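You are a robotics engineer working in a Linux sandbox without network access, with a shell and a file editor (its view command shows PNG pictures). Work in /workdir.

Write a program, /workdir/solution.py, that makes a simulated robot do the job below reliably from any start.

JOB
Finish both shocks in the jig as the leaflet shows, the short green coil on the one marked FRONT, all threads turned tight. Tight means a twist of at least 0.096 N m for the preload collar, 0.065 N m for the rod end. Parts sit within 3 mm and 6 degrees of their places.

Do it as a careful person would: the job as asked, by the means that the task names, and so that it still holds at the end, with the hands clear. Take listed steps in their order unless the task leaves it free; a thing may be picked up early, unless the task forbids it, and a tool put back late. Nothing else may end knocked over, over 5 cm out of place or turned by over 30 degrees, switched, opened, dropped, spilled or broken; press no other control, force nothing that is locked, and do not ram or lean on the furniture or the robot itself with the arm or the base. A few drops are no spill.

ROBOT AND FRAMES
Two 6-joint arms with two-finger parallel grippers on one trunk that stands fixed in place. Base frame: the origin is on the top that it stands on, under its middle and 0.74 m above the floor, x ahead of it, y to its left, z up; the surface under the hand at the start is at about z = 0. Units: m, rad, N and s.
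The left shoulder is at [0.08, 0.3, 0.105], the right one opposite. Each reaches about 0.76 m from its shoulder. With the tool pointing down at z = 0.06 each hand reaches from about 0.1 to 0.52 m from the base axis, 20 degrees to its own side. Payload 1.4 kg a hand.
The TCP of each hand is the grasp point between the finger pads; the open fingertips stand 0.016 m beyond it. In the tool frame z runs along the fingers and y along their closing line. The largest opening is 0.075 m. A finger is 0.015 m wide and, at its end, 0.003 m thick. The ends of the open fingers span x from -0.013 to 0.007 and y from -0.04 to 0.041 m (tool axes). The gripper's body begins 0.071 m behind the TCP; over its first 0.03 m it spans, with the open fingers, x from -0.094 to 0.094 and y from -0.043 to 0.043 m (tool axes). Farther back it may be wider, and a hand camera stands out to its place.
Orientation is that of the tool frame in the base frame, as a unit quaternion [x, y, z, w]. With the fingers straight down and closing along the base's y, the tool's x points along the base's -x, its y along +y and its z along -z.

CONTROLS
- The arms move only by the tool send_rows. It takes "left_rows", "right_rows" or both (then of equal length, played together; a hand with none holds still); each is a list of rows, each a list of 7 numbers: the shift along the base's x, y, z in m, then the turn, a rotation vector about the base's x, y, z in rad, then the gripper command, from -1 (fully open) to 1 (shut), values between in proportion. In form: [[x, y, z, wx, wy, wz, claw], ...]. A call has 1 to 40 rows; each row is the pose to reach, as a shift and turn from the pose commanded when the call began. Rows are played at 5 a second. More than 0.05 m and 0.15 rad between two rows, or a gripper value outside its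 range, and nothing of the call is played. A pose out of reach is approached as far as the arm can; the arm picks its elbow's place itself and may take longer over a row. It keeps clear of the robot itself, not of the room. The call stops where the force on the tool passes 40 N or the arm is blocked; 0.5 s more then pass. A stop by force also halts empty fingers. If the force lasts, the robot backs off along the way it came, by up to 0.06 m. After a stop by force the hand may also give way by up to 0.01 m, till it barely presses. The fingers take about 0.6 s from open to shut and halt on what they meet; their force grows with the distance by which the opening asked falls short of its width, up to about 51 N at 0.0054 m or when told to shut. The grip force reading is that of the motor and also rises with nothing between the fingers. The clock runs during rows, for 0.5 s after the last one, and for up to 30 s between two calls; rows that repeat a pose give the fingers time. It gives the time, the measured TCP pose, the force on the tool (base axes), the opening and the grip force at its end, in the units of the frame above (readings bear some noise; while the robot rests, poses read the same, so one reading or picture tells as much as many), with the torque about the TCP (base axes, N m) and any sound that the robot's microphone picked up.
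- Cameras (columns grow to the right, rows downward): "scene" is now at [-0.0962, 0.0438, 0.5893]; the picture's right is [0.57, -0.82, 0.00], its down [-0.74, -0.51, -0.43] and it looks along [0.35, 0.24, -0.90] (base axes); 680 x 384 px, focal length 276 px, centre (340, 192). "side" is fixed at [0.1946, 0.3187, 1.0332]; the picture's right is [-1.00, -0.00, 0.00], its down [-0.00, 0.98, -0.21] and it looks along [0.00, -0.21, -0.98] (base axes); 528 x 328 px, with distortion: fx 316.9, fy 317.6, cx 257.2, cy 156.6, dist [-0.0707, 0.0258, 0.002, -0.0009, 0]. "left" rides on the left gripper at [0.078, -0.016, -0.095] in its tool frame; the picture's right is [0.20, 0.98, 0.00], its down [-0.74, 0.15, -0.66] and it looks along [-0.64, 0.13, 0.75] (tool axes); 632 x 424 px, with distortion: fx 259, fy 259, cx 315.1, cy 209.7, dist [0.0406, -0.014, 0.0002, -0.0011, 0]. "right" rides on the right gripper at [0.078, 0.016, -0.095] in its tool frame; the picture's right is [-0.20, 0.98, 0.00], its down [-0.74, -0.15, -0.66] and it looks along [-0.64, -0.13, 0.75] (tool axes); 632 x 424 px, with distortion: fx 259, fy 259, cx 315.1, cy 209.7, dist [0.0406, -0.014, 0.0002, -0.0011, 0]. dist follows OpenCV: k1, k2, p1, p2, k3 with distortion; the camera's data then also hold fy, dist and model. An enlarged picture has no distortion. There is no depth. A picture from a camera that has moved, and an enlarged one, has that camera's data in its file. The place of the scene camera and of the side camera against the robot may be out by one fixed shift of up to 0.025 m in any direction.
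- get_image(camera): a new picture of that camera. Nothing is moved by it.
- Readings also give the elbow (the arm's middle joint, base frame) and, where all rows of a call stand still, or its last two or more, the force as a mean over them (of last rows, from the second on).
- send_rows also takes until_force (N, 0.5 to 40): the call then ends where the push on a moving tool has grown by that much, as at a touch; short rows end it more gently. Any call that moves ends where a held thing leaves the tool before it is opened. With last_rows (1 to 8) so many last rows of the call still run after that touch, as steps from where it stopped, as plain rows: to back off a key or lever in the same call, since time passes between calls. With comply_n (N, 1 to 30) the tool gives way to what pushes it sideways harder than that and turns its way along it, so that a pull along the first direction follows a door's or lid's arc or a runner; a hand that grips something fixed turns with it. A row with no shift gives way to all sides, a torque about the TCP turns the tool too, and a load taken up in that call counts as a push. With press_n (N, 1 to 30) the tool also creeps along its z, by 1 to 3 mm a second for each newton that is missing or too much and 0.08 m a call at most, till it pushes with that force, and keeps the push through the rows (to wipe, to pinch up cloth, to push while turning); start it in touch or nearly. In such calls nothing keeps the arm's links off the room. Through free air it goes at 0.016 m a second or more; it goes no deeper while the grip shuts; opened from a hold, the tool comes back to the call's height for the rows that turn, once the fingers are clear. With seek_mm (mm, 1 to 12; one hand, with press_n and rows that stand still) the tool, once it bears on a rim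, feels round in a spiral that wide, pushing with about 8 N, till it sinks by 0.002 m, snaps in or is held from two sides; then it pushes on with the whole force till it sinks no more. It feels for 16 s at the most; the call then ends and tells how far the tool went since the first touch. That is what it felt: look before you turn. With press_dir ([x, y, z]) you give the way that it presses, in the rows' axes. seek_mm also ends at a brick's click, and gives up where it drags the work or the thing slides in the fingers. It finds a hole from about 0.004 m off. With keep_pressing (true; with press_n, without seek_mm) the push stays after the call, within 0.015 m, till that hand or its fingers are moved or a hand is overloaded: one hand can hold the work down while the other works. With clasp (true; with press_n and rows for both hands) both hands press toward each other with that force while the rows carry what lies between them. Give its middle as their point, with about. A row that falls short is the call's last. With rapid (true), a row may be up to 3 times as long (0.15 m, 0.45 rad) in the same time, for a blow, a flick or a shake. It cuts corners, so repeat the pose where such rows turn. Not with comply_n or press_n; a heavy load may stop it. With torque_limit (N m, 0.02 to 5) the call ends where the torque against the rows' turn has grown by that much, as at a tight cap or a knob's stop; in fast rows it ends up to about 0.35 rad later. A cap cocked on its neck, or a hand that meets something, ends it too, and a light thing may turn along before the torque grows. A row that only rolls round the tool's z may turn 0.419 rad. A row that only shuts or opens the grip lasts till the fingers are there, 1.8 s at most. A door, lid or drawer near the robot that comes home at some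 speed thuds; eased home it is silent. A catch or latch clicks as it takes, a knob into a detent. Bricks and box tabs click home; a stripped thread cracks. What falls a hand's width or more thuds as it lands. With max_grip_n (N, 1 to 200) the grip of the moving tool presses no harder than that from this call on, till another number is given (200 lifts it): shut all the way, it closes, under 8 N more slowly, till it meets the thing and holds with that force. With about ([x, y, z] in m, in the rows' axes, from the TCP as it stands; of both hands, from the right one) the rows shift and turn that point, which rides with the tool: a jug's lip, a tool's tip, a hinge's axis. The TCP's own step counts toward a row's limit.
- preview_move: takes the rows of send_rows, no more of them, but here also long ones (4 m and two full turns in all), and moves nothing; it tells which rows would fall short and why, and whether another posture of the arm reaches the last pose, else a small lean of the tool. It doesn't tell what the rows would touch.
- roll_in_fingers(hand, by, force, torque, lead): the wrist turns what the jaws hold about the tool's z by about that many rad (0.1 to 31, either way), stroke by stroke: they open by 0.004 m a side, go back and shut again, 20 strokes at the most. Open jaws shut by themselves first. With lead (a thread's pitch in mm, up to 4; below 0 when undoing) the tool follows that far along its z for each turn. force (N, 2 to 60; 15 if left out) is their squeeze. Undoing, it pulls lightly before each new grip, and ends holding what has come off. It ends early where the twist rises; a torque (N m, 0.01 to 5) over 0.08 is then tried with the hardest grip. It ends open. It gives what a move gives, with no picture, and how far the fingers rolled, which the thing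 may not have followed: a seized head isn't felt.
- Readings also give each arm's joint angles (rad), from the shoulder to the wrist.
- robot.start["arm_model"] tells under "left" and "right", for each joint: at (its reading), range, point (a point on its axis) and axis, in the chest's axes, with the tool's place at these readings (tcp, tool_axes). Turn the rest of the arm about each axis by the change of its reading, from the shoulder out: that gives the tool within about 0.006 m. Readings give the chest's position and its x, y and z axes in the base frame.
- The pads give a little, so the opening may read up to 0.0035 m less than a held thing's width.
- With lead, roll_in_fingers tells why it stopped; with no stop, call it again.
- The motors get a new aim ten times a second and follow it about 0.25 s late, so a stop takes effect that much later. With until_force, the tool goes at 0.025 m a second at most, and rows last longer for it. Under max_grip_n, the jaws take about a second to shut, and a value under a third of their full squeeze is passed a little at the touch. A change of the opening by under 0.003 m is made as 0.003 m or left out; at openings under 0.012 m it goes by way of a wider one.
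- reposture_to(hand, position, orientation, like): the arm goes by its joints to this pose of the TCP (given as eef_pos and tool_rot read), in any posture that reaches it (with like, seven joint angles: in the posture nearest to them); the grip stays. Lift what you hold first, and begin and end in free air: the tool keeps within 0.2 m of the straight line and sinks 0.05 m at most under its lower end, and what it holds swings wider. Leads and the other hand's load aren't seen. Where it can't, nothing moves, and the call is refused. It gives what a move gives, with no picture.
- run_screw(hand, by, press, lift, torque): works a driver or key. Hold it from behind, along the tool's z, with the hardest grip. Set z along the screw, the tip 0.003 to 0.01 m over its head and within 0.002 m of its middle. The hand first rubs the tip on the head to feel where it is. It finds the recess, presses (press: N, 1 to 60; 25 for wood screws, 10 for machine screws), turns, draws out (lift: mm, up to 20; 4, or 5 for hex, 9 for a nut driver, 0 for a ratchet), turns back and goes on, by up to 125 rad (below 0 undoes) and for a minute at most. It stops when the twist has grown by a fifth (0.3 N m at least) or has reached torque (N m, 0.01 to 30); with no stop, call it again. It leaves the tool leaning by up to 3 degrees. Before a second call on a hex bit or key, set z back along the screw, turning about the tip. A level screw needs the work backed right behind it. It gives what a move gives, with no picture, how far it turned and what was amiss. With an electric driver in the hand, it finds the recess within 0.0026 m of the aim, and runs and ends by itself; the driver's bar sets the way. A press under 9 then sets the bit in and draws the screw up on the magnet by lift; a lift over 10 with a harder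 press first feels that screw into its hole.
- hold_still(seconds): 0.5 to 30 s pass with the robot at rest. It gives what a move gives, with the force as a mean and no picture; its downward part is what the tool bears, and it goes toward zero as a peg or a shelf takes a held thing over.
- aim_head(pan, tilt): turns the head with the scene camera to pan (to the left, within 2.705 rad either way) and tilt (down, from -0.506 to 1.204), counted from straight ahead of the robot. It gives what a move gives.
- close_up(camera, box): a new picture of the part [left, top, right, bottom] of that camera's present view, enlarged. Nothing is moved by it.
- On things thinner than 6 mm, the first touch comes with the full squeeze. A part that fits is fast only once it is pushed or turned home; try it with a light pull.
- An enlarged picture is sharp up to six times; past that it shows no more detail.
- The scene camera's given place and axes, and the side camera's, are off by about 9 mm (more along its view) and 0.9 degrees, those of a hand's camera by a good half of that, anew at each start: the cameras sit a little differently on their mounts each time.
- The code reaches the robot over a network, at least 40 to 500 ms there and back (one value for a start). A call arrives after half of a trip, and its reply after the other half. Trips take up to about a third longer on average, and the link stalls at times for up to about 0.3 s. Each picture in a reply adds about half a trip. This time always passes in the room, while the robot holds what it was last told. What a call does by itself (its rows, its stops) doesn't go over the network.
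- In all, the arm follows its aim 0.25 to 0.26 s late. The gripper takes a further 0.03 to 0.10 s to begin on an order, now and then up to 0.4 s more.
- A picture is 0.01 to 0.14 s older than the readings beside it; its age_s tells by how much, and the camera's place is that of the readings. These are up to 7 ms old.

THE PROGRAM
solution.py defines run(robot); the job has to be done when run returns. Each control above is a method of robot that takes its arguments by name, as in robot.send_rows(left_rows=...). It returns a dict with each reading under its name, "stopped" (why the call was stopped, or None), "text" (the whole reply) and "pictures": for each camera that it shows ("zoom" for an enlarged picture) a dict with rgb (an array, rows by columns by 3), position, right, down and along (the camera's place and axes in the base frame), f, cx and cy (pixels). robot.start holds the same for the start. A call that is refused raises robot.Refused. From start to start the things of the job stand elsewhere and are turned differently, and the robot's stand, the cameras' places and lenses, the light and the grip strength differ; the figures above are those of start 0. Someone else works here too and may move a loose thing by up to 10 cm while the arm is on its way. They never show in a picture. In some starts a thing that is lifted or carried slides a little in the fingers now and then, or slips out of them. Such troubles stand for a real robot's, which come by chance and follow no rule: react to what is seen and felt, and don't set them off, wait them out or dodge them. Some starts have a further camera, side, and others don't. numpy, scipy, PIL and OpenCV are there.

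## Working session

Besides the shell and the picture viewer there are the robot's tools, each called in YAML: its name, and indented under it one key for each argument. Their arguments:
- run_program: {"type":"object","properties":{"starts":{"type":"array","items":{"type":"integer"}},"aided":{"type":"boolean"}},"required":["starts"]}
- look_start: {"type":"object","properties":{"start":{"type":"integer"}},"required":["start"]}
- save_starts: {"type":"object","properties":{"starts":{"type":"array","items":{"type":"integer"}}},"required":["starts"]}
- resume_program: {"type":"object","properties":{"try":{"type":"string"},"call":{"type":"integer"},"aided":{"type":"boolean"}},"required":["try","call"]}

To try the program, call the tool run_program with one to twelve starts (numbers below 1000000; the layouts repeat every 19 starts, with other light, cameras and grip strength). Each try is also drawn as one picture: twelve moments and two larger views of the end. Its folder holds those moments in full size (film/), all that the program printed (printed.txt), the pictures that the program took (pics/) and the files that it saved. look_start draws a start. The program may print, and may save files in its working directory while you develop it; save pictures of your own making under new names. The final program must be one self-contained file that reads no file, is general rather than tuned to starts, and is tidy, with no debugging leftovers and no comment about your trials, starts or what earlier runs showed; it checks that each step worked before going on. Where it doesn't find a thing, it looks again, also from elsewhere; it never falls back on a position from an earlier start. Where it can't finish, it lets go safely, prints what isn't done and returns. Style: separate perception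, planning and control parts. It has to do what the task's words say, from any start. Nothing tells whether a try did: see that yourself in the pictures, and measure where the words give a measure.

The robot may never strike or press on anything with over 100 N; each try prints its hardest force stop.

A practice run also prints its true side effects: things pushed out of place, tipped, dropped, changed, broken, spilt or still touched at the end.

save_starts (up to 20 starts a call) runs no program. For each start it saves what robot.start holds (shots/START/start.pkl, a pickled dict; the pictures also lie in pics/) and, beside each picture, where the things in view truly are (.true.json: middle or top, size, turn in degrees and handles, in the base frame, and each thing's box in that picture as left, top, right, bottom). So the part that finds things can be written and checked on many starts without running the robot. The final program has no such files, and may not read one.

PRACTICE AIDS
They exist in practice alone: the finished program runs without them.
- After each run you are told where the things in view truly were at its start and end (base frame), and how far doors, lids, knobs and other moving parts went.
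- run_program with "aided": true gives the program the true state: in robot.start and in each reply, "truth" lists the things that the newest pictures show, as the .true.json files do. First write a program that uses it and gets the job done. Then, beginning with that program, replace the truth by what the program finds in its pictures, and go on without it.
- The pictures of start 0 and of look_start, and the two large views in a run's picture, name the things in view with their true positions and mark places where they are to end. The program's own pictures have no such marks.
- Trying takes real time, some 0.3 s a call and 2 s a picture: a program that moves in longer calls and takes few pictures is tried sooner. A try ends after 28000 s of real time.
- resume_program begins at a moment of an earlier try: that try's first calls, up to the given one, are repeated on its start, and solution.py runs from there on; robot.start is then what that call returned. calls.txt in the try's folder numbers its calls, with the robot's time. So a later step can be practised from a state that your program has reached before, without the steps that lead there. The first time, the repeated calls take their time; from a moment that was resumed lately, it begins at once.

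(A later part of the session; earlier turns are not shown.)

```bash
cd /workdir; cat two.sh; cat /tmp/a1 /tmp/a2 | wc -l; grep -c FAIL /tmp/a1 /tmp/a2; cat src/c_vision.py src/d_calib.py
```

```text
#!/bin/bash
s=$1; shift; (OMP_NUM_THREADS=1 python3 $s 0 "$@" > /tmp/a1 2>&1 & OMP_NUM_THREADS=1 python3 $s 1 "$@" > /tmp/a2 2>&1; wait); cat /tmp/a1 /tmp/a2
114
/tmp/a1:0
/tmp/a2:0

# =============================================================================
# Perception: pictures, colours and fitting of known shapes to edges
# =============================================================================


class View:
    """An undistorted picture, scaled so that the table's grey is (1, 1, 1), and its camera's pose."""

    def __init__(self, picture, pose, grey):
        self.raw, self.grey = np.ascontiguousarray(picture["rgb"]), np.float32(grey)
        self.focal = picture["f"]
        self.centre = np.array([picture["cx"], picture["cy"]]) - 0.5
        self.size = np.array(self.raw.shape[1::-1])
        self.pose = pose
        self.hidden = []

    @property
    def rgb(self):
        return self.raw / self.grey

    @property
    def eye(self):
        return self.pose[:3, 3]

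    def downward(self):
        return self.rays(np.indices(self.size).T)[..., 2] < -0.35

    def moved(self, change):
        self.pose, self.hidden = change @ self.pose, placed(self.hidden, change)
        return self

    def project(self, points):
        local = (points - self.eye) @ self.pose[:3, :3]
        return self.focal * local[..., :2] / np.maximum(local[..., 2:], 1e-6) + self.centre

    def rays(self, pixels):
        flat = (np.asarray(pixels) - self.centre) / self.focal
        return unit(flat @ self.pose[:3, :2].T + self.pose[:3, 2])

    def on_level(self, pixels, height):
        rays = self.rays(pixels)
        return self.eye + rays * (height - self.eye[2]) / np.minimum(rays[..., 2:], -1e-3)

    def contains(self, pixels, border=0):
        return ((pixels >= border) & (pixels <= self.size - 1 - border)).all(-1)


def sample(image, grid):
    return cv2.remap(image, np.float32(grid), None, cv2.INTER_LINEAR, borderMode=cv2.BORDER_REPLICATE)


PALE = (METAL, WHITE_WALL, WHITE)
HUES = {  # hue, its half width, and the saturations at which likeness is 0 and 1
    BLUE: (216, 22, 0.25, 0.7),
    RED: (0, 10, 0.3, 0.65),
    BRASS: (39, 14, 0.1, 0.35),
    GREEN: (127, 32, 0.1, 0.35),
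    ORANGE: (17.5, 6.5, 0.14, 0.45),
    WOOD: (32, 7, 0.25, 0.45),
}


def likeness(material, rgb):
    """How much each colour of an image looks like the material: 0 not at all, 1 or more fully."""
    hue, saturation, value = np.moveaxis(cv2.cvtColor(np.ascontiguousarray(rgb), cv2.COLOR_RGB2HSV), -1, 0)
    if material == BLACK:
        return np.maximum(np.log(0.95 / (value + 0.03)) / 0.7 - 5 * np.maximum(saturation * value - 0.05, 0), 0)
    if material in PALE:
        return ramp(saturation, 0.45, 0.3) * ramp(value, 0.15, 0.3)
    centre, width, dull, full = HUES[material]
    off = np.abs((hue - centre + 180) % 360 - 180)
    return (ramp(off, 1.5 * width, width) * ramp(value, 0.06, 0.15)
            * np.clip((saturation - dull) / (full - dull), 0, 1.3))


def visible_edges(view, shape, others, spacing):
    """Contour points of the shape at which the material changes, as (points, normals, materials).

    The normals lie in the picture and point away from the material that is named.
    """
    points, tangents = [], []
    for solid, pose in shape:
        own_points, own_tangents = solid.contours((view.eye - pose[:3, 3]) @ pose[:3, :3], spacing)
        points.append(transform(pose, own_points))
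        tangents.append(own_tangents @ pose[:3, :3].T)
    points, tangents = np.vstack(points), np.vstack(tangents)
    inside = view.contains(view.project(points), 4)
    points, tangents = points[inside], tangents[inside]
    pixels = view.project(points)
    normals = unit(view.project(points + 0.1 * MM * tangents) - pixels) @ np.array([[0, 1], [-1, 0]])
    rays = view.rays(np.vstack([pixels + step * normals for step in (-0.3, 0.3, -2.5, 2.5)]))
    depth, kind = (a.reshape(4, -1) for a in cast(shape, view.eye, rays))
    other_depth, other_kind = (a.reshape(4, -1) for a in cast(others, view.eye, rays))
    own = depth < other_depth
    kind = np.where(own, kind, other_kind)
    distance = np.linalg.norm(points - view.eye, axis=1)
    keep = ((depth[:2].max(0) > distance - 0.7 * MM) & (other_depth.min(0) > distance - 4 * MM) & own[:2].any(0)
            & (kind[0] != kind[1]) & (kind[0] == kind[2]) & (kind[1] == kind[3]))
    first = own[0] * kind[0] > own[1] * kind[1]
    return points[keep], np.where(first[:, None], normals, -normals)[keep], np.where(first, *kind[:2])[keep]


def find_edges(view, pixels, normals, materials, reach):
    """Search along each normal for the material's edge; gives its offset and a weight from 0 to 1."""
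    steps = np.arange(-reach - 4, reach + 5)
    lines, beside = pixels[:, None] + steps[:, None] * normals[:, None], normals[:, None, ::-1] * (1, -1)
    strips = sum(sample(view.raw, lines + side * beside) / view.grey for side in (-1, 0, 1))
    strips = cv2.GaussianBlur(strips / 3, (5, 1), 0.7)
    slope = np.linalg.norm(strips[:, 2:] - strips[:, :-2], axis=2)
    before, here, after = slope[:, 2:-4], slope[:, 3:-3], slope[:, 4:-2]
    quality = np.zeros_like(here)
    for material in np.unique(materials):
        rows = materials == material
        like = likeness(material, strips[rows])
        inner, outer = (like[:, 1:-7] + like[:, 2:-6]) / 2, (like[:, 6:-2] + like[:, 7:-1]) / 2
        if material in PALE:
            sharpness = (here - 2 * slope[:, :-6])[rows] / (strips[rows, 4:-4].max(2) + 0.3)
            contrast = ramp(sharpness, 0.005, 0.04) * (0.3 if material == METAL else 1)
        else:
            contrast = ramp(inner - outer, 0.03, 0.35) * ramp(here[rows], 0.03, 0.12)
        quality[rows] = ramp(inner, 0.2, 0.7) * contrast
    quality *= (here >= before) & (here >= after)
    strength = here ** np.where(np.isin(materials, PALE), 0.05, 0.3)[:, None]
    best = (quality * strength * np.exp(-0.8 * (steps[4:-4] / reach) ** 2)).argmax(1)
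    rows = np.arange(len(best))
    before, here, after = before[rows, best], here[rows, best], after[rows, best]
    offset = best - reach + np.clip(0.5 * (after - before) / np.maximum(2 * here - before - after, 1e-6), -0.5, 0.5)
    return offset, quality[rows, best]


def edge_jacobian(view, points, normals, origin):
    """How far each point moves along its normal in the picture for a shift and a turn about origin."""
    local = (points - view.eye) @ view.pose[:3, :3]
    slope = np.c_[normals, -(normals * local[:, :2]).sum(1) / local[:, 2]] * view.focal / local[:, 2:]
    slope = slope @ view.pose[:3, :3].T
    return np.c_[slope, np.cross(points - origin, slope)]


class Fit:
    """A fitted pose, the information matrix that the pictures gave, and the share of edges found."""

    def __init__(self, pose, information, support, count):
        self.pose, self.information, self.support, self.count = pose, information, support, count


NO_FIT = Fit(ORIGIN, np.zeros((6, 6)), 0.0, 0)


def belief(shift, turn, axes=ORIGIN[:3, :3]):
    """The information matrix of a pose that is known to these standard deviations; the turn is about the axes."""
    return block_diag(np.eye(3) / np.square(shift), axes / np.square(turn) @ axes.T)


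def fit_shape(views, shape, pose, prior, others=(), reaches=(14, 8, 4, 3), expected=None):
    """Fit a shape's pose to the edges in the views.

    prior is the information matrix of the expected pose (the starting pose by default).
    shape may be a function of the view.
    """
    expected = pose if expected is None else expected
    result = NO_FIT
    for reach in reaches:
        rows = []
        for view in views:
            pixel = norm(pose[:3, 3] - view.eye) / view.focal
            solids = placed(shape(view) if callable(shape) else shape, pose)
            points, normals, materials = visible_edges(view, solids, [*others, *view.hidden], 5 * pixel)
            if len(points):
                offset, quality = find_edges(view, view.project(points), normals, materials, reach)
                rows.append(np.c_[edge_jacobian(view, points, normals, pose[:3, 3]), offset, quality, materials])
        if sum(map(len, rows)) < 8:
            return NO_FIT
        rows = np.vstack(rows)
        jacobian, (offset, quality, materials) = rows[:, :6], rows[:, 6:].T
        step, pull = np.zeros(6), prior @ difference(expected, pose)
        for scale in np.geomspace(reach, max(0.6, reach / 8), 7):
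            weight = quality / (1 + ((offset - jacobian @ step) / scale) ** 2) ** 2 / max(1.5, reach / 2) ** 2
            information = jacobian.T * weight @ jacobian
            step = np.linalg.solve(information + prior, jacobian.T @ (weight * offset) + pull)
        pose = moved(pose, step[:3], step[3:])
        close = np.abs(offset - jacobian @ step) < max(1.3, 0.16 * MM / pixel)
        found = (close & (quality > 0.25))[materials != METAL]
        result = Fit(pose, information, found.sum() / max(len(found), 1), int(found.sum()))
    return result


class WireMap:
    """For each pixel of a view, the distance and the direction to the middle of the nearest wire of a coil."""

    def __init__(self, view, coil, pixels_per_mm):
        self.view, self.coil = view, coil
        blur = max(0.9, 0.45 * pixels_per_mm)
        rgb = cv2.GaussianBlur(view.rgb, (0, 0), blur)
        colour = np.ptp(rgb, axis=2)
        dy, dx = np.gradient(colour)
        (dyy, dxy), dxx = np.gradient(dy), np.gradient(dx, axis=1)
        across, bend = np.arctan2(-2 * dxy, dyy - dxx) / 2, np.hypot((dxx - dyy) / 2, dxy) - (dxx + dyy) / 2
        ridge = ((np.abs(dx * np.cos(across) + dy * np.sin(across)) < 0.7 * bend)
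                 & (bend * blur ** 2 > 0.015 * colour) & (likeness(coil.material, rgb) > 0.4))
        distance = cv2.GaussianBlur(cv2.distanceTransform(1 - ridge.astype(np.uint8), cv2.DIST_L2, 5), (0, 0), 0.6)
        self.field = np.dstack([distance, *np.gradient(distance)[::-1]])

    def slide(self, pose, wire, prior, expected):
        """Pull the points of the wire, from this pose, onto the nearest wires in the picture."""
        view = self.view
        tolerance = max(1.0, 0.6 * MM * view.focal / norm(pose[:3, 3] - view.eye))
        expected = moved(pose, expected[:3, 3] - pose[:3, 3], swing(pose[:3, 2], expected[:3, 2]))
        for scale in tolerance * np.geomspace(5, 1, 14):
            points = transform(pose, wire)
            found = sample(self.field, view.project(points)[None])[0]
            jacobian = edge_jacobian(view, points, unit(found[:, 1:]), pose[:3, 3])
            weight = 0.1 / (1 + (found[:, 0] / scale) ** 2) ** 2
            information = jacobian.T * weight @ jacobian
            pull = prior @ difference(expected, pose) - jacobian.T @ (weight * found[:, 0])
            pose = moved(pose, *1.3 * np.linalg.solve(information + prior, pull).reshape(2, 3))
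        hits = found[:, 0] < tolerance
        return Fit(pose, information, hits.mean(), int(hits.sum()))

    def fit(self, pose, prior, others):
        """Fit the coil near pose, whatever its spin and even if it is a turn or two off along its axis."""
        view, points = self.view, transform(pose, self.coil.wire)
        depth = cast([*others, *view.hidden], view.eye, unit(points - view.eye))[0]
        wire = self.coil.wire[(depth > np.linalg.norm(points - view.eye, axis=1)) & view.contains(view.project(points))]
        if len(wire) < 40:
            return NO_FIT
        best = best_fit(self.slide(start, wire, prior, pose) for start in pose @ spun(np.arange(6) * np.pi / 3))
        for size in (1.0, 0.4):
            screws = [make_pose(turns * self.coil.lead * Z, 2 * np.pi * turns * Z)
                      for turns in size * np.array([-1.5, -1, -0.5, -0.25, 0, 0.25, 0.5, 1, 1.5])]
            best = best_fit(self.slide(best.pose @ screw, wire, prior, pose) for screw in screws)
        return best


def best_fit(fits):
    return max(fits, key=lambda fit: fit.support * fit.count / (fit.count + 10))


def fit_part(view, kind, starts, shift, turn, others):
    """The best fit of a part from any of the starting poses, which may be off by about that shift and turn."""
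    pixels_per_mm = MM * view.focal / norm(transform(starts[0], kind.height / 2 * Z) - view.eye)
    if kind in COILS:
        wires = WireMap(view, kind, pixels_per_mm)
        return best_fit(wires.fit(start, belief(shift, (turn, turn, 1), start[:3, :3]), others) for start in starts)
    reach = int(np.clip(4 * pixels_per_mm, 8, 30))
    reaches = reach, reach * 2 // 3, 8, 4, 3, 3
    return best_fit(fit_shape([view], kind.shape, start, belief(shift, turn), others, reaches) for start in starts)


def fit_fingers(views_and_gaps, mount):
    """The fit of the fingers in the tool's frame, taking the camera to sit at mount."""
    gaps = dict(views_and_gaps)
    for view in gaps:
        view.pose, view.hidden = mount, PALM
    reaches = 40, 25, 12, 6, 3, 3
    return fit_shape(gaps, lambda view: finger_shape(gaps[view]), ORIGIN, belief(5 * MM, 0.007), (), reaches)

# =============================================================================
# Perception: where the hands and their cameras truly are
# =============================================================================

LINK_MASSES = np.array([0, 1.4, 1.0, 0.47, 0.4, 0.7])


class HandModel:
    """One arm's errors: its camera's mount (6), its joints' zeros (6) and their sag under gravity (6)."""

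    SPREAD = np.r_[[5 * MM] * 3, [0.4 * DEG] * 3, np.array([1, 1, 1, 2.5, 2.5, 2.5]) * DEG,
                   np.array([0.01, 0.02, 0.02, 0.15, 0.15, 0.01]) * DEG]
    EXPECTED = np.r_[np.zeros(12), np.array([0, 0.035, 0.02, 0.55, 0.62, 0]) * DEG]
    PLAY = np.array([1.5, 1.0, 1.0, 2.0, 2.5, 2.5]) / 1000

    def __init__(self, kinematics, mount):
        self.kinematics, self.nominal_mount = kinematics, mount
        self.errors = self.EXPECTED.copy()
        self.play = np.zeros(6)

    @property
    def mount(self):
        return moved(self.nominal_mount, self.errors[:3], self.errors[3:6])

    def gravity_torques(self, q):
        tool, points, axes = self.kinematics.links(q)
        centres = np.vstack([(points[:4] + points[1:5]) / 2, points[4:] + np.outer((0.02, 0.07), tool[:3, 2])])
        levers = np.triu(np.tile(LINK_MASSES, (6, 1)))
        levers = levers @ centres - levers.sum(1)[:, None] * points
        return 9.81 * (axes[:, 1] * levers[:, 0] - axes[:, 0] * levers[:, 1])

    def offsets(self, q):
        """The true joint angles less the read ones."""
        return self.errors[6:12] + self.errors[12:] * self.gravity_torques(q) + self.play

    def camera(self, q):
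        return self.kinematics.pose(q + self.offsets(q)) @ self.mount

    def sensitivity(self, q, about):
        """The camera's shift (taken at the point about) and turn for a change in each of the errors."""
        true = q + self.offsets(q)
        tool, joints = self.kinematics.pose(true), self.kinematics.jacobian(true, about)
        axes, lever = tool[:3, :3], about - (tool @ self.mount)[:3, 3]
        mount = np.block([[axes, -skew(lever) @ axes], [0 * axes, axes]])
        return np.c_[mount, joints, joints * self.gravity_torques(q)]


class Calibration:
    """Fits both arms' errors and the jig's place to every sighting of the jig and of the fingers."""

    def __init__(self, hands):
        self.hands = hands
        self.jig = None
        self.sightings = []
        self.mounts = {}

    def add_fingers(self, hand, fit):
        """fit is that of the fingers in the tool's frame, seen from the nominal mount."""
        mount = inverse(fit.pose) @ hand.nominal_mount
        to_origin = np.block([[np.eye(3), skew(mount[:3, 3])], [np.zeros((3, 3)), np.eye(3)]])
        hand.errors[:6] = difference(mount, hand.nominal_mount)
        self.mounts[hand] = hand.errors[:6].copy(), to_origin.T @ fit.information @ to_origin

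    def add_jig(self, hand, q, camera, fit):
        if self.jig is None:
            self.jig = make_pose(fit.pose[:3, 3] * (1, 1, 0))
        noise = np.linalg.inv(fit.information + np.eye(6)) + np.diag([0.1 * MM] * 3 + [0.03 * DEG] * 3) ** 2
        self.sightings = [s for s in self.sightings if s[0] is not hand or np.abs(s[1] - q).max() > 0.05]
        self.sightings.append((hand, q, inverse(camera) @ fit.pose, noise))
        plays = [each.play for each in self.hands]
        for each in self.hands:
            each.play = np.zeros(6)
        for _ in range(3 if len(self.sightings) < 10 else 1):
            self.improve()
        residual, slope, covariance = self.compare(*self.sightings[-1])
        for each, play in zip(self.hands, plays):
            each.play = play
        hand.play = hand.PLAY ** 2 * (slope[:, 6:12].T @ np.linalg.solve(covariance, residual))

    def compare(self, hand, q, seen, noise):
        slope = hand.sensitivity(q, self.jig[:3, 3])
        covariance = noise + slope[:, 6:12] * hand.PLAY ** 2 @ slope[:, 6:12].T
        return difference(self.jig, hand.camera(q) @ seen), slope, covariance

    def improve(self):
        """One Gauss-Newton step; the unknowns are the jig's x, y and heading, then each hand's errors."""
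        size = len(HandModel.SPREAD)
        first = {hand: 3 + size * i for i, hand in enumerate(self.hands)}
        normal = np.diag(np.r_[1.0, 1.0, 1.0, np.tile(HandModel.SPREAD ** -2, len(self.hands))])
        gradient = normal @ np.concatenate([np.zeros(3)] + [hand.EXPECTED - hand.errors for hand in self.hands])
        for hand, (errors, information) in self.mounts.items():
            block = slice(first[hand], first[hand] + 6)
            normal[block, block] += information
            gradient[block] += information @ (errors - hand.errors[:6])
        for hand, *sighting in self.sightings:
            residual, slope, covariance = self.compare(hand, *sighting)
            jacobian = np.zeros((6, len(normal)))
            jacobian[(0, 1, 5), (0, 1, 2)] = -1
            jacobian[:, first[hand]:first[hand] + size] = slope
            weight = np.linalg.inv(covariance)
            if len(self.sightings) >= 10:
                weight /= np.sqrt(1 + residual @ weight @ residual / 40)
            normal += jacobian.T @ weight @ jacobian
            gradient += jacobian.T @ weight @ residual
        step = np.linalg.solve(normal, gradient)
        self.jig = moved(self.jig, (*step[:2], 0), step[2] * Z)
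        for hand in self.hands:
            hand.errors += step[first[hand]:first[hand] + size]
```

```bash
cd /workdir; cat src/e_survey.py; awk 'length>120{print FILENAME": "FNR}' src/*.py; grep -n -i -E "truth|debug|open\(|imwrite|np\.save|pickle|trial|start [0-9]|TODO|print\(" src/*.py
```

```text
# =============================================================================
# Perception: finding the jig, the parts and whatever stands in the way
# =============================================================================

MAP_CORNER, MAP_SIZE = np.array([-0.06, -0.62, 0]), (720, 1240)  # a map of the table has one cell per mm
AROUND = spun(np.arange(16) * np.pi / 8)[:, :3, 0]


def disc(radius):
    return cv2.getStructuringElement(cv2.MORPH_ELLIPSE, (2 * int(radius) + 1,) * 2)


def hulls(shape):
    """For each solid of the shape, points that span its convex hull."""
    return [transform(pose, solid.corners if isinstance(solid, Block) else
                      np.vstack([radius * AROUND + height * Z for radius, height in solid.outline if radius > 0]))
            for solid, pose in shape]


def covered(view, bodies, border):
    """The pixels within border of the hand or of the bodies, each of which is the convex hull of its points."""
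    mask = np.zeros(view.raw.shape[:2], np.uint8)
    for points in [*hulls(view.hidden), *bodies]:
        points = points[(points - view.eye) @ view.pose[:3, 2] > 0.01]
        if len(points) > 2:
            cv2.fillConvexPoly(mask, cv2.convexHull(view.project(points).round().astype(np.int32)), 1)
    return cv2.dilate(mask, disc(border)) > 0


def to_map(view, image, height):
    """An image of the view laid onto a level; it is 0 where the view doesn't look down on that."""
    lens = np.array([[view.focal, 0, view.centre[0]], [0, view.focal, view.centre[1]], [0, 0, 1]])
    homography = lens @ view.pose[:3, :3].T @ np.c_[MM * Y, MM * X, MAP_CORNER + height * Z - view.eye]
    return cv2.warpPerspective(np.float32(image * view.downward), homography, MAP_SIZE[::-1],
                               flags=cv2.INTER_LINEAR | cv2.WARP_INVERSE_MAP)


def patches(view, material, height, wiry=False):
    """Convex outlines, on a level, of the patches of a material."""
    if material == WHITE:
        inside = to_map(view, 1, height) > 0.99
        value = np.uint8(np.clip(130 * to_map(view, view.rgb[..., :2].mean(2), height), 0, 255))
        found = cv2.blur(value, (3, 3)) > 1.07 * cv2.medianBlur(np.where(inside, value, 130).astype(np.uint8), 51)
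        found = cv2.morphologyEx(np.uint8(found & (value > 90)), cv2.MORPH_OPEN, disc(3))
    else:
        found = to_map(view, likeness(material, cv2.GaussianBlur(view.rgb, (0, 0), 0.7)), height)
        found = cv2.blur(found, (3, 3)) > 0.12 if wiry else found > 0.4
    found = cv2.morphologyEx(np.uint8(found), cv2.MORPH_CLOSE, disc(8 if wiry else 2))
    for contour in cv2.findContours(found, cv2.RETR_LIST, cv2.CHAIN_APPROX_SIMPLE)[0]:
        if cv2.contourArea(contour, oriented=True) < -40:
            cells = cv2.convexHull(contour)[:, 0, ::-1]
            yield MAP_CORNER + np.c_[MM * cells, np.full(len(cells), height)]


def middle_of(outline):
    return 2 * (outline @ AROUND.T).max(-2) @ AROUND / len(AROUND) + outline[..., 0, :] * Z


def find_jig(view):
    """The best fit of the jig to any two blue patches that lie as far apart as the shocks' caps."""
    level, fits = 29 * MM, [NO_FIT]
    caps = [middle_of(outline) for outline in patches(view, BLUE, level) if np.ptp(outline, axis=0).max() < 0.05]
    for front, rear in itertools.permutations(caps, 2):
        scale = 2 * FRONT.frame[1, 3] / norm(front - rear)
        place = view.eye + scale * ((front + rear) / 2 - view.eye) - level * Z
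        if 0.78 < scale < 1.28 and norm(place) < 0.5:
            pose = make_pose(place, (np.arctan2(*(front - rear)[1::-1]) - np.pi / 2) * Z)
            reach = int(np.clip(10 * MM * view.focal / norm(place - view.eye), 8, 30))
            fits.append(fit_shape([view], JIG, pose, belief(0.02, 0.08), (), (reach, reach, reach // 2, 6, 4, 3, 3)))
    return best_fit(fits)


@functools.cache
def ways_to_rest(kind):
    """Poses in which a part may stand, lean or lie on the table, with its middle over the origin."""
    tilts, step = ((0, 98), 20) if kind is ROD_END else ((54, 66, 78, 90), 10) if kind in COILS else ((22, 90), 40)
    leans = [make_pose(turn=tilt * DEG * X) for tilt in tilts] + [make_pose(turn=86 * DEG * Y)] * (kind is ROD_END)
    poses = [ORIGIN] + [heading @ lean for lean in leans for heading in spun(np.arange(0, 360, step) * DEG)]
    poses = np.array(poses) @ make_pose(-kind.height / 2 * Z)
    return np.array([moved(pose, -lowest_point(kind, pose) * Z) for pose in poses])


def guess_rod_ends(view):
    """For each brass ring with black round it, the poses in which a rod end has it in its eye and covers black."""
    level, rests = 9 * MM, ways_to_rest(ROD_END)
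    black, colour = likeness(BLACK, view.rgb), np.ptp(view.rgb, axis=2)
    brass = to_map(view, likeness(BRASS, view.rgb) * colour, level)
    brass = cv2.GaussianBlur(brass, (0, 0), 2)
    surround = cv2.dilate(to_map(view, colour, level), disc(5) & ~np.pad(disc(4), 1))
    for cell in np.argwhere((brass == cv2.dilate(brass, disc(3))) & (brass > np.maximum(0.7 * surround, 0.03))):
        ring, poses = MAP_CORNER + np.r_[MM * cell, level], rests.copy()
        sight, across, along, feet = view.eye - ring, *np.moveaxis(poses[:, :3, 1:], -1, 0)
        faces = feet + EYE_HEIGHT * along + 4.5 * MM * across * np.sign(across @ sight)[:, None]
        feet += ring + sight * (faces[:, 2:] - level) / sight[2] - faces
        sockets = view.project(feet + np.array([5, 9, 13])[:, None, None] * MM * along)
        poses = poses[np.median(sample(black, sockets), axis=0) > 0.3]
        if len(poses) and np.median(sample(black, view.project(ring + 5.5 * MM * AROUND)[None])) > 0.5:
            yield poses


def guess_by_outline(view, kind):
    """For each patch with about the outline of this kind of part, the poses that explain it best."""
    level, rests = 5 * MM, ways_to_rest(kind)
    corners = np.vstack(hulls(kind.shape))
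    for outline in patches(view, kind.material, level, kind in COILS):
        poses, target = rests.copy(), middle_of(outline)
        for _ in range(4):
            rays = corners @ poses[:, :3, :3].transpose(0, 2, 1) + poses[:, None, :3, 3] - view.eye
            stretch = (level - view.eye[2]) / np.minimum(rays[..., 2:], -0.01)
            shadows = view.eye + stretch * rays
            poses[:, :3, 3] += (target - middle_of(shadows)) / stretch.mean(1)
        misfit = np.abs((shadows @ AROUND.T).max(1) - (outline @ AROUND.T).max(0)).mean(1) / stretch.mean((1, 2))
        misfit[0] -= 0.5 * MM
        if misfit.min() < 2 * MM + 0.06 * kind.height:
            starts = []
            while len(starts) < 3:
                starts.append(poses[misfit.argmin()])
                alike = poses[:, :3, 2] @ starts[-1][:3, 2]
                misfit[(np.abs(alike) if kind in COILS else alike) > 0.95] = np.inf
            yield starts + [poses[0]] * (kind in RINGS)


def guess_parts(view, kind, screens):
    """Likely poses for each thing that may be a part of this kind, and that isn't on one of the screens."""
    for starts in guess_rod_ends(view) if kind is ROD_END else guess_by_outline(view, kind):
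        sight = transform(starts[0], kind.height / 2 * Z) + 3 * MM * Z - view.eye
        line = view.eye + np.linspace(0, 1, 100)[:, None] * sight
        if not cast(view.hidden, view.eye, unit(sight)[None])[1][0] and all(
                screen.distance(line).min() > -3 * MM for screen in screens):
            yield starts


def either_way_up(view, kind, fit, others):
    """The same fit, or that of the ring turned over if that is clearly better."""
    if kind not in RINGS or fit.support < 0.4:
        return fit
    turned = fit_shape([view], kind.shape, end_for_end(kind, fit.pose), belief(3 * MM, 0.1), others, (6, 3, 3))
    return turned if turned.support > fit.support + 0.07 else fit


def recognise(view, kind, screens, others):
    """Fits of the parts of a kind that rest on the table in this enlarged view."""
    for starts in guess_parts(view, kind, screens):
        fit = fit_part(view, kind, starts, np.array([8, 8, 5]) * MM, 0.25, others)
        fit = either_way_up(view, kind, fit, others)
        if fit.support > 0.6 and fit.count > 30 and -18 * MM < lowest_point(kind, fit.pose) < 25 * MM:
            yield fit


def stereo_points(views):
    """Points that at least three views show alike, and for each how far off it may be."""
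    sift, features, found = cv2.SIFT_create(contrastThreshold=0.02), [], [np.zeros((0, 4))]
    for view in views:
        grey = np.clip(130 * view.rgb.mean(2), 0, 255).astype(np.uint8)
        spots, looks = sift.detectAndCompute(grey, 1 - covered(view, (), 10).astype(np.uint8))
        if len(spots) > 10:
            features.append((view.eye, view.rays([spot.pt for spot in spots]), unit(np.sqrt(looks))))
    for eye, rays, looks in features if len(features) > 2 else ():
        ranges = []
        for other_eye, other_rays, other_looks in features:
            base = other_eye - eye
            unlike = 1 - looks @ other_looks.T * (np.abs(unit(np.cross(base, rays)) @ other_rays.T) < 0.02)
            best, second = np.partition(unlike, 1, axis=1)[:, :2].T
            partners = other_rays[unlike.argmin(1)]
            normals = np.cross(rays, partners)
            sine = np.linalg.norm(normals, axis=1) + 1e-9
            distance = (np.cross(base, partners) * normals).sum(1) / sine ** 2
            matched = (best < 0.12) & (best < 0.7 * second) & (sine > 0.1) & (distance > 0.1)
            ranges.append(np.where(matched, [distance, 2 * MM + 1.2 * MM / sine], np.nan))
        distances, doubts = np.moveaxis(ranges, 0, -1)
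        agreed = (np.abs(distances[..., None] - distances[:, None]) < np.hypot(doubts[..., None], doubts[:, None]))
        doubts[agreed.sum(2) < 2] = np.inf
        surest = np.arange(len(rays)), doubts.argmin(1)
        found.append(np.c_[eye + rays * distances[surest][:, None], doubts[surest]][doubts[surest] < 1])
    found = np.vstack(found)
    return found[:, :3], found[:, 3]


def find_sheets(views, jig):
    """The printed sheets that stand on the table, each as its pose (z out of its face, y up it) and half sizes."""
    points, doubts = stereo_points(views)
    left = (points[:, 2] > 0.01) & (points[:, 2] < 0.4) & (np.linalg.norm(points, axis=1) < 1)
    left &= (np.abs(transform(inverse(jig), points)) > (0.04, 0.09, 0.16)).any(1)
    random, sheets = np.random.default_rng(0), []

    def members(origin, normal):
        near = np.flatnonzero(left & (np.abs((points - origin) @ normal) < doubts))
        along = points[near] @ unit(np.cross(Z, normal))
        return max(np.split(near[np.argsort(along)], np.flatnonzero(np.diff(np.sort(along)) > 0.06) + 1), key=len)

    while left.sum() > 20:
        triples = points[random.choice(len(points), (500, 3), p=left / doubts / (left / doubts).sum())]
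        normals = unit(np.cross(triples[:, 1] - triples[:, 0], triples[:, 2] - triples[:, 0]))
        steep = (np.abs(normals[:, 2]) < 0.7) & normals.any(1)
        inside = max(map(members, triples[steep, 0], normals[steep]), key=lambda i: (1 / doubts[i]).sum(), default=[])
        for _ in range(4):
            if len(inside) < 15:
                return sheets
            origin = np.average(points[inside], 0, doubts[inside] ** -2)
            normal = np.linalg.svd((points[inside] - origin) / doubts[inside, None], full_matrices=False)[2][2]
            normal *= -np.sign(normal @ origin)
            inside = members(origin, normal)
        along = unit(np.cross(Z, normal))
        pose = make_pose(origin, np.c_[along, np.cross(normal, along), normal])
        local = transform(inverse(pose), points)
        low, high = np.sort(local[inside, :2], axis=0)[[2, -3]]
        is_sheet = (high - low > (0.13, 0.08)).all() and abs(normal[2]) < 0.7
        low, high = np.array([low[0] - 0.03, -origin[2] / pose[2, 1]]), high + 0.03
        left[inside] = False
        if is_sheet:
            left &= (local[:, 0] < low[0]) | (local[:, 0] > high[0]) | (np.abs(local[:, 2]) > 0.08)
            sheets.append((pose @ make_pose((*(low + high) / 2, 0)), (high - low) / 2))
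    return sheets


def find_clutter(views, masks):
    """Maps of the boards and of the other things that the views show outside the masks, each with a height."""
    wood = [likeness(WOOD, view.rgb) > 0.4 for view in views]
    other = [(likeness(METAL, 0.5 * view.rgb) < 0.7) & ~wooden for view, wooden in zip(views, wood)]

    def agreed(images, height, share):
        votes = sum(to_map(view, (image - share) * ~mask, height) for view, image, mask in zip(views, images, masks))
        return cv2.morphologyEx(np.uint8(votes > 1.5 * (1 - share)), cv2.MORPH_OPEN, disc(5))

    boards = cv2.dilate(cv2.morphologyEx(agreed(wood, 7 * MM, 0.45), cv2.MORPH_CLOSE, disc(4)), disc(1))
    pegs = np.zeros_like(boards)
    for contour in cv2.findContours(boards, cv2.RETR_EXTERNAL, cv2.CHAIN_APPROX_SIMPLE)[0]:
        corners = cv2.boxPoints(cv2.minAreaRect(contour))
        sides = np.array(sorted(corners[1:3] - corners[:2], key=norm))
        if np.abs(np.linalg.norm(sides, axis=1) - BOARD_SIZE).max() < 12:
            cv2.fillConvexPoly(boards, cv2.convexHull(contour), 1)
            for place in corners.mean(0) + PEG_PLACES @ unit(sides):
                cv2.circle(pegs, place.round().astype(int), PEG_RADIUS, 1, -1)
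        else:
            pegs |= cv2.erode(cv2.fillPoly(0 * pegs, [contour], 1), disc(10))
    layers, cells = [(boards, 8 * MM), (pegs, 19 * MM)], np.ones(MAP_SIZE, np.uint8)
    for bottom, top in itertools.pairwise(np.array([12, 30, 55, 80, 110, 140]) * MM):
        cells = agreed(other, bottom, 0.7) & cv2.dilate(cells, disc(10))
        layers.append((cells, top))
    return [(cells > 0, height) for cells, height in layers if cells.any()]
src/i_job.py:543:                print(f"{shock.name} {kind.name}: {setback}; trying again")
src/i_job.py:570:        print(f"Stopped: {trouble}.")
src/i_job.py:573:    print(f"Not done: {', '.join(left)}." if left else "Both shocks are finished.")
```

```bash
cd /workdir && cat src/*.py > solution.py && python3 -c "import solution; print(solution.run)" && wc solution.py && md5sum solution.py && tail -45 solution.py
```

```text
<function run at 0x7fc3e76042c0>
  2355  14363 118147 solution.py
ade852ba01fa2eef0e55fbb61758b33e  solution.py
    def complete(self, kind, shock):
        troubled, setbacks = False, []
        for _ in range(40):
            try:
                if troubled:
                    self.recover()
                    self.take_stock(kind, shock)
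                    troubled = False
                if self.advance(kind, shock) and self.confirm(kind, shock, felt=kind is ROD_END):
                    return
            except Setback as setback:
                setbacks.append(str(setback))
                if setbacks.count(str(setback)) > 7:
                    raise
                print(f"{shock.name} {kind.name}: {setback}; trying again")
                troubled = True
        raise Failure(f"the {kind.name} could not be fitted")

    def assemble(self):
        self.survey()
        for step in STEPS:
            self.complete(*step)
            self.done.append(step)

    def withdraw(self):
        """Set down whatever is still held, and take the hands clear."""
        for arm in sorted(self.arms, key=lambda each: each.held is None) * 2:
            try:
                if arm.held:
                    self.set_down(arm, FRONT)
                self.park(arm)
            except Setback:
                with contextlib.suppress(Setback):
                    self.recover()


def run(robot):
    job = Job(robot)
    try:
        job.assemble()
    except Exception as trouble:  # whatever ends the job, the hands still have to let go
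        print(f"Stopped: {trouble}.")
    job.withdraw()
    left = [f"{shock.name} {kind.name}" for kind, shock in STEPS if (kind, shock) not in job.done]
    print(f"Not done: {', '.join(left)}." if left else "Both shocks are finished.")
```

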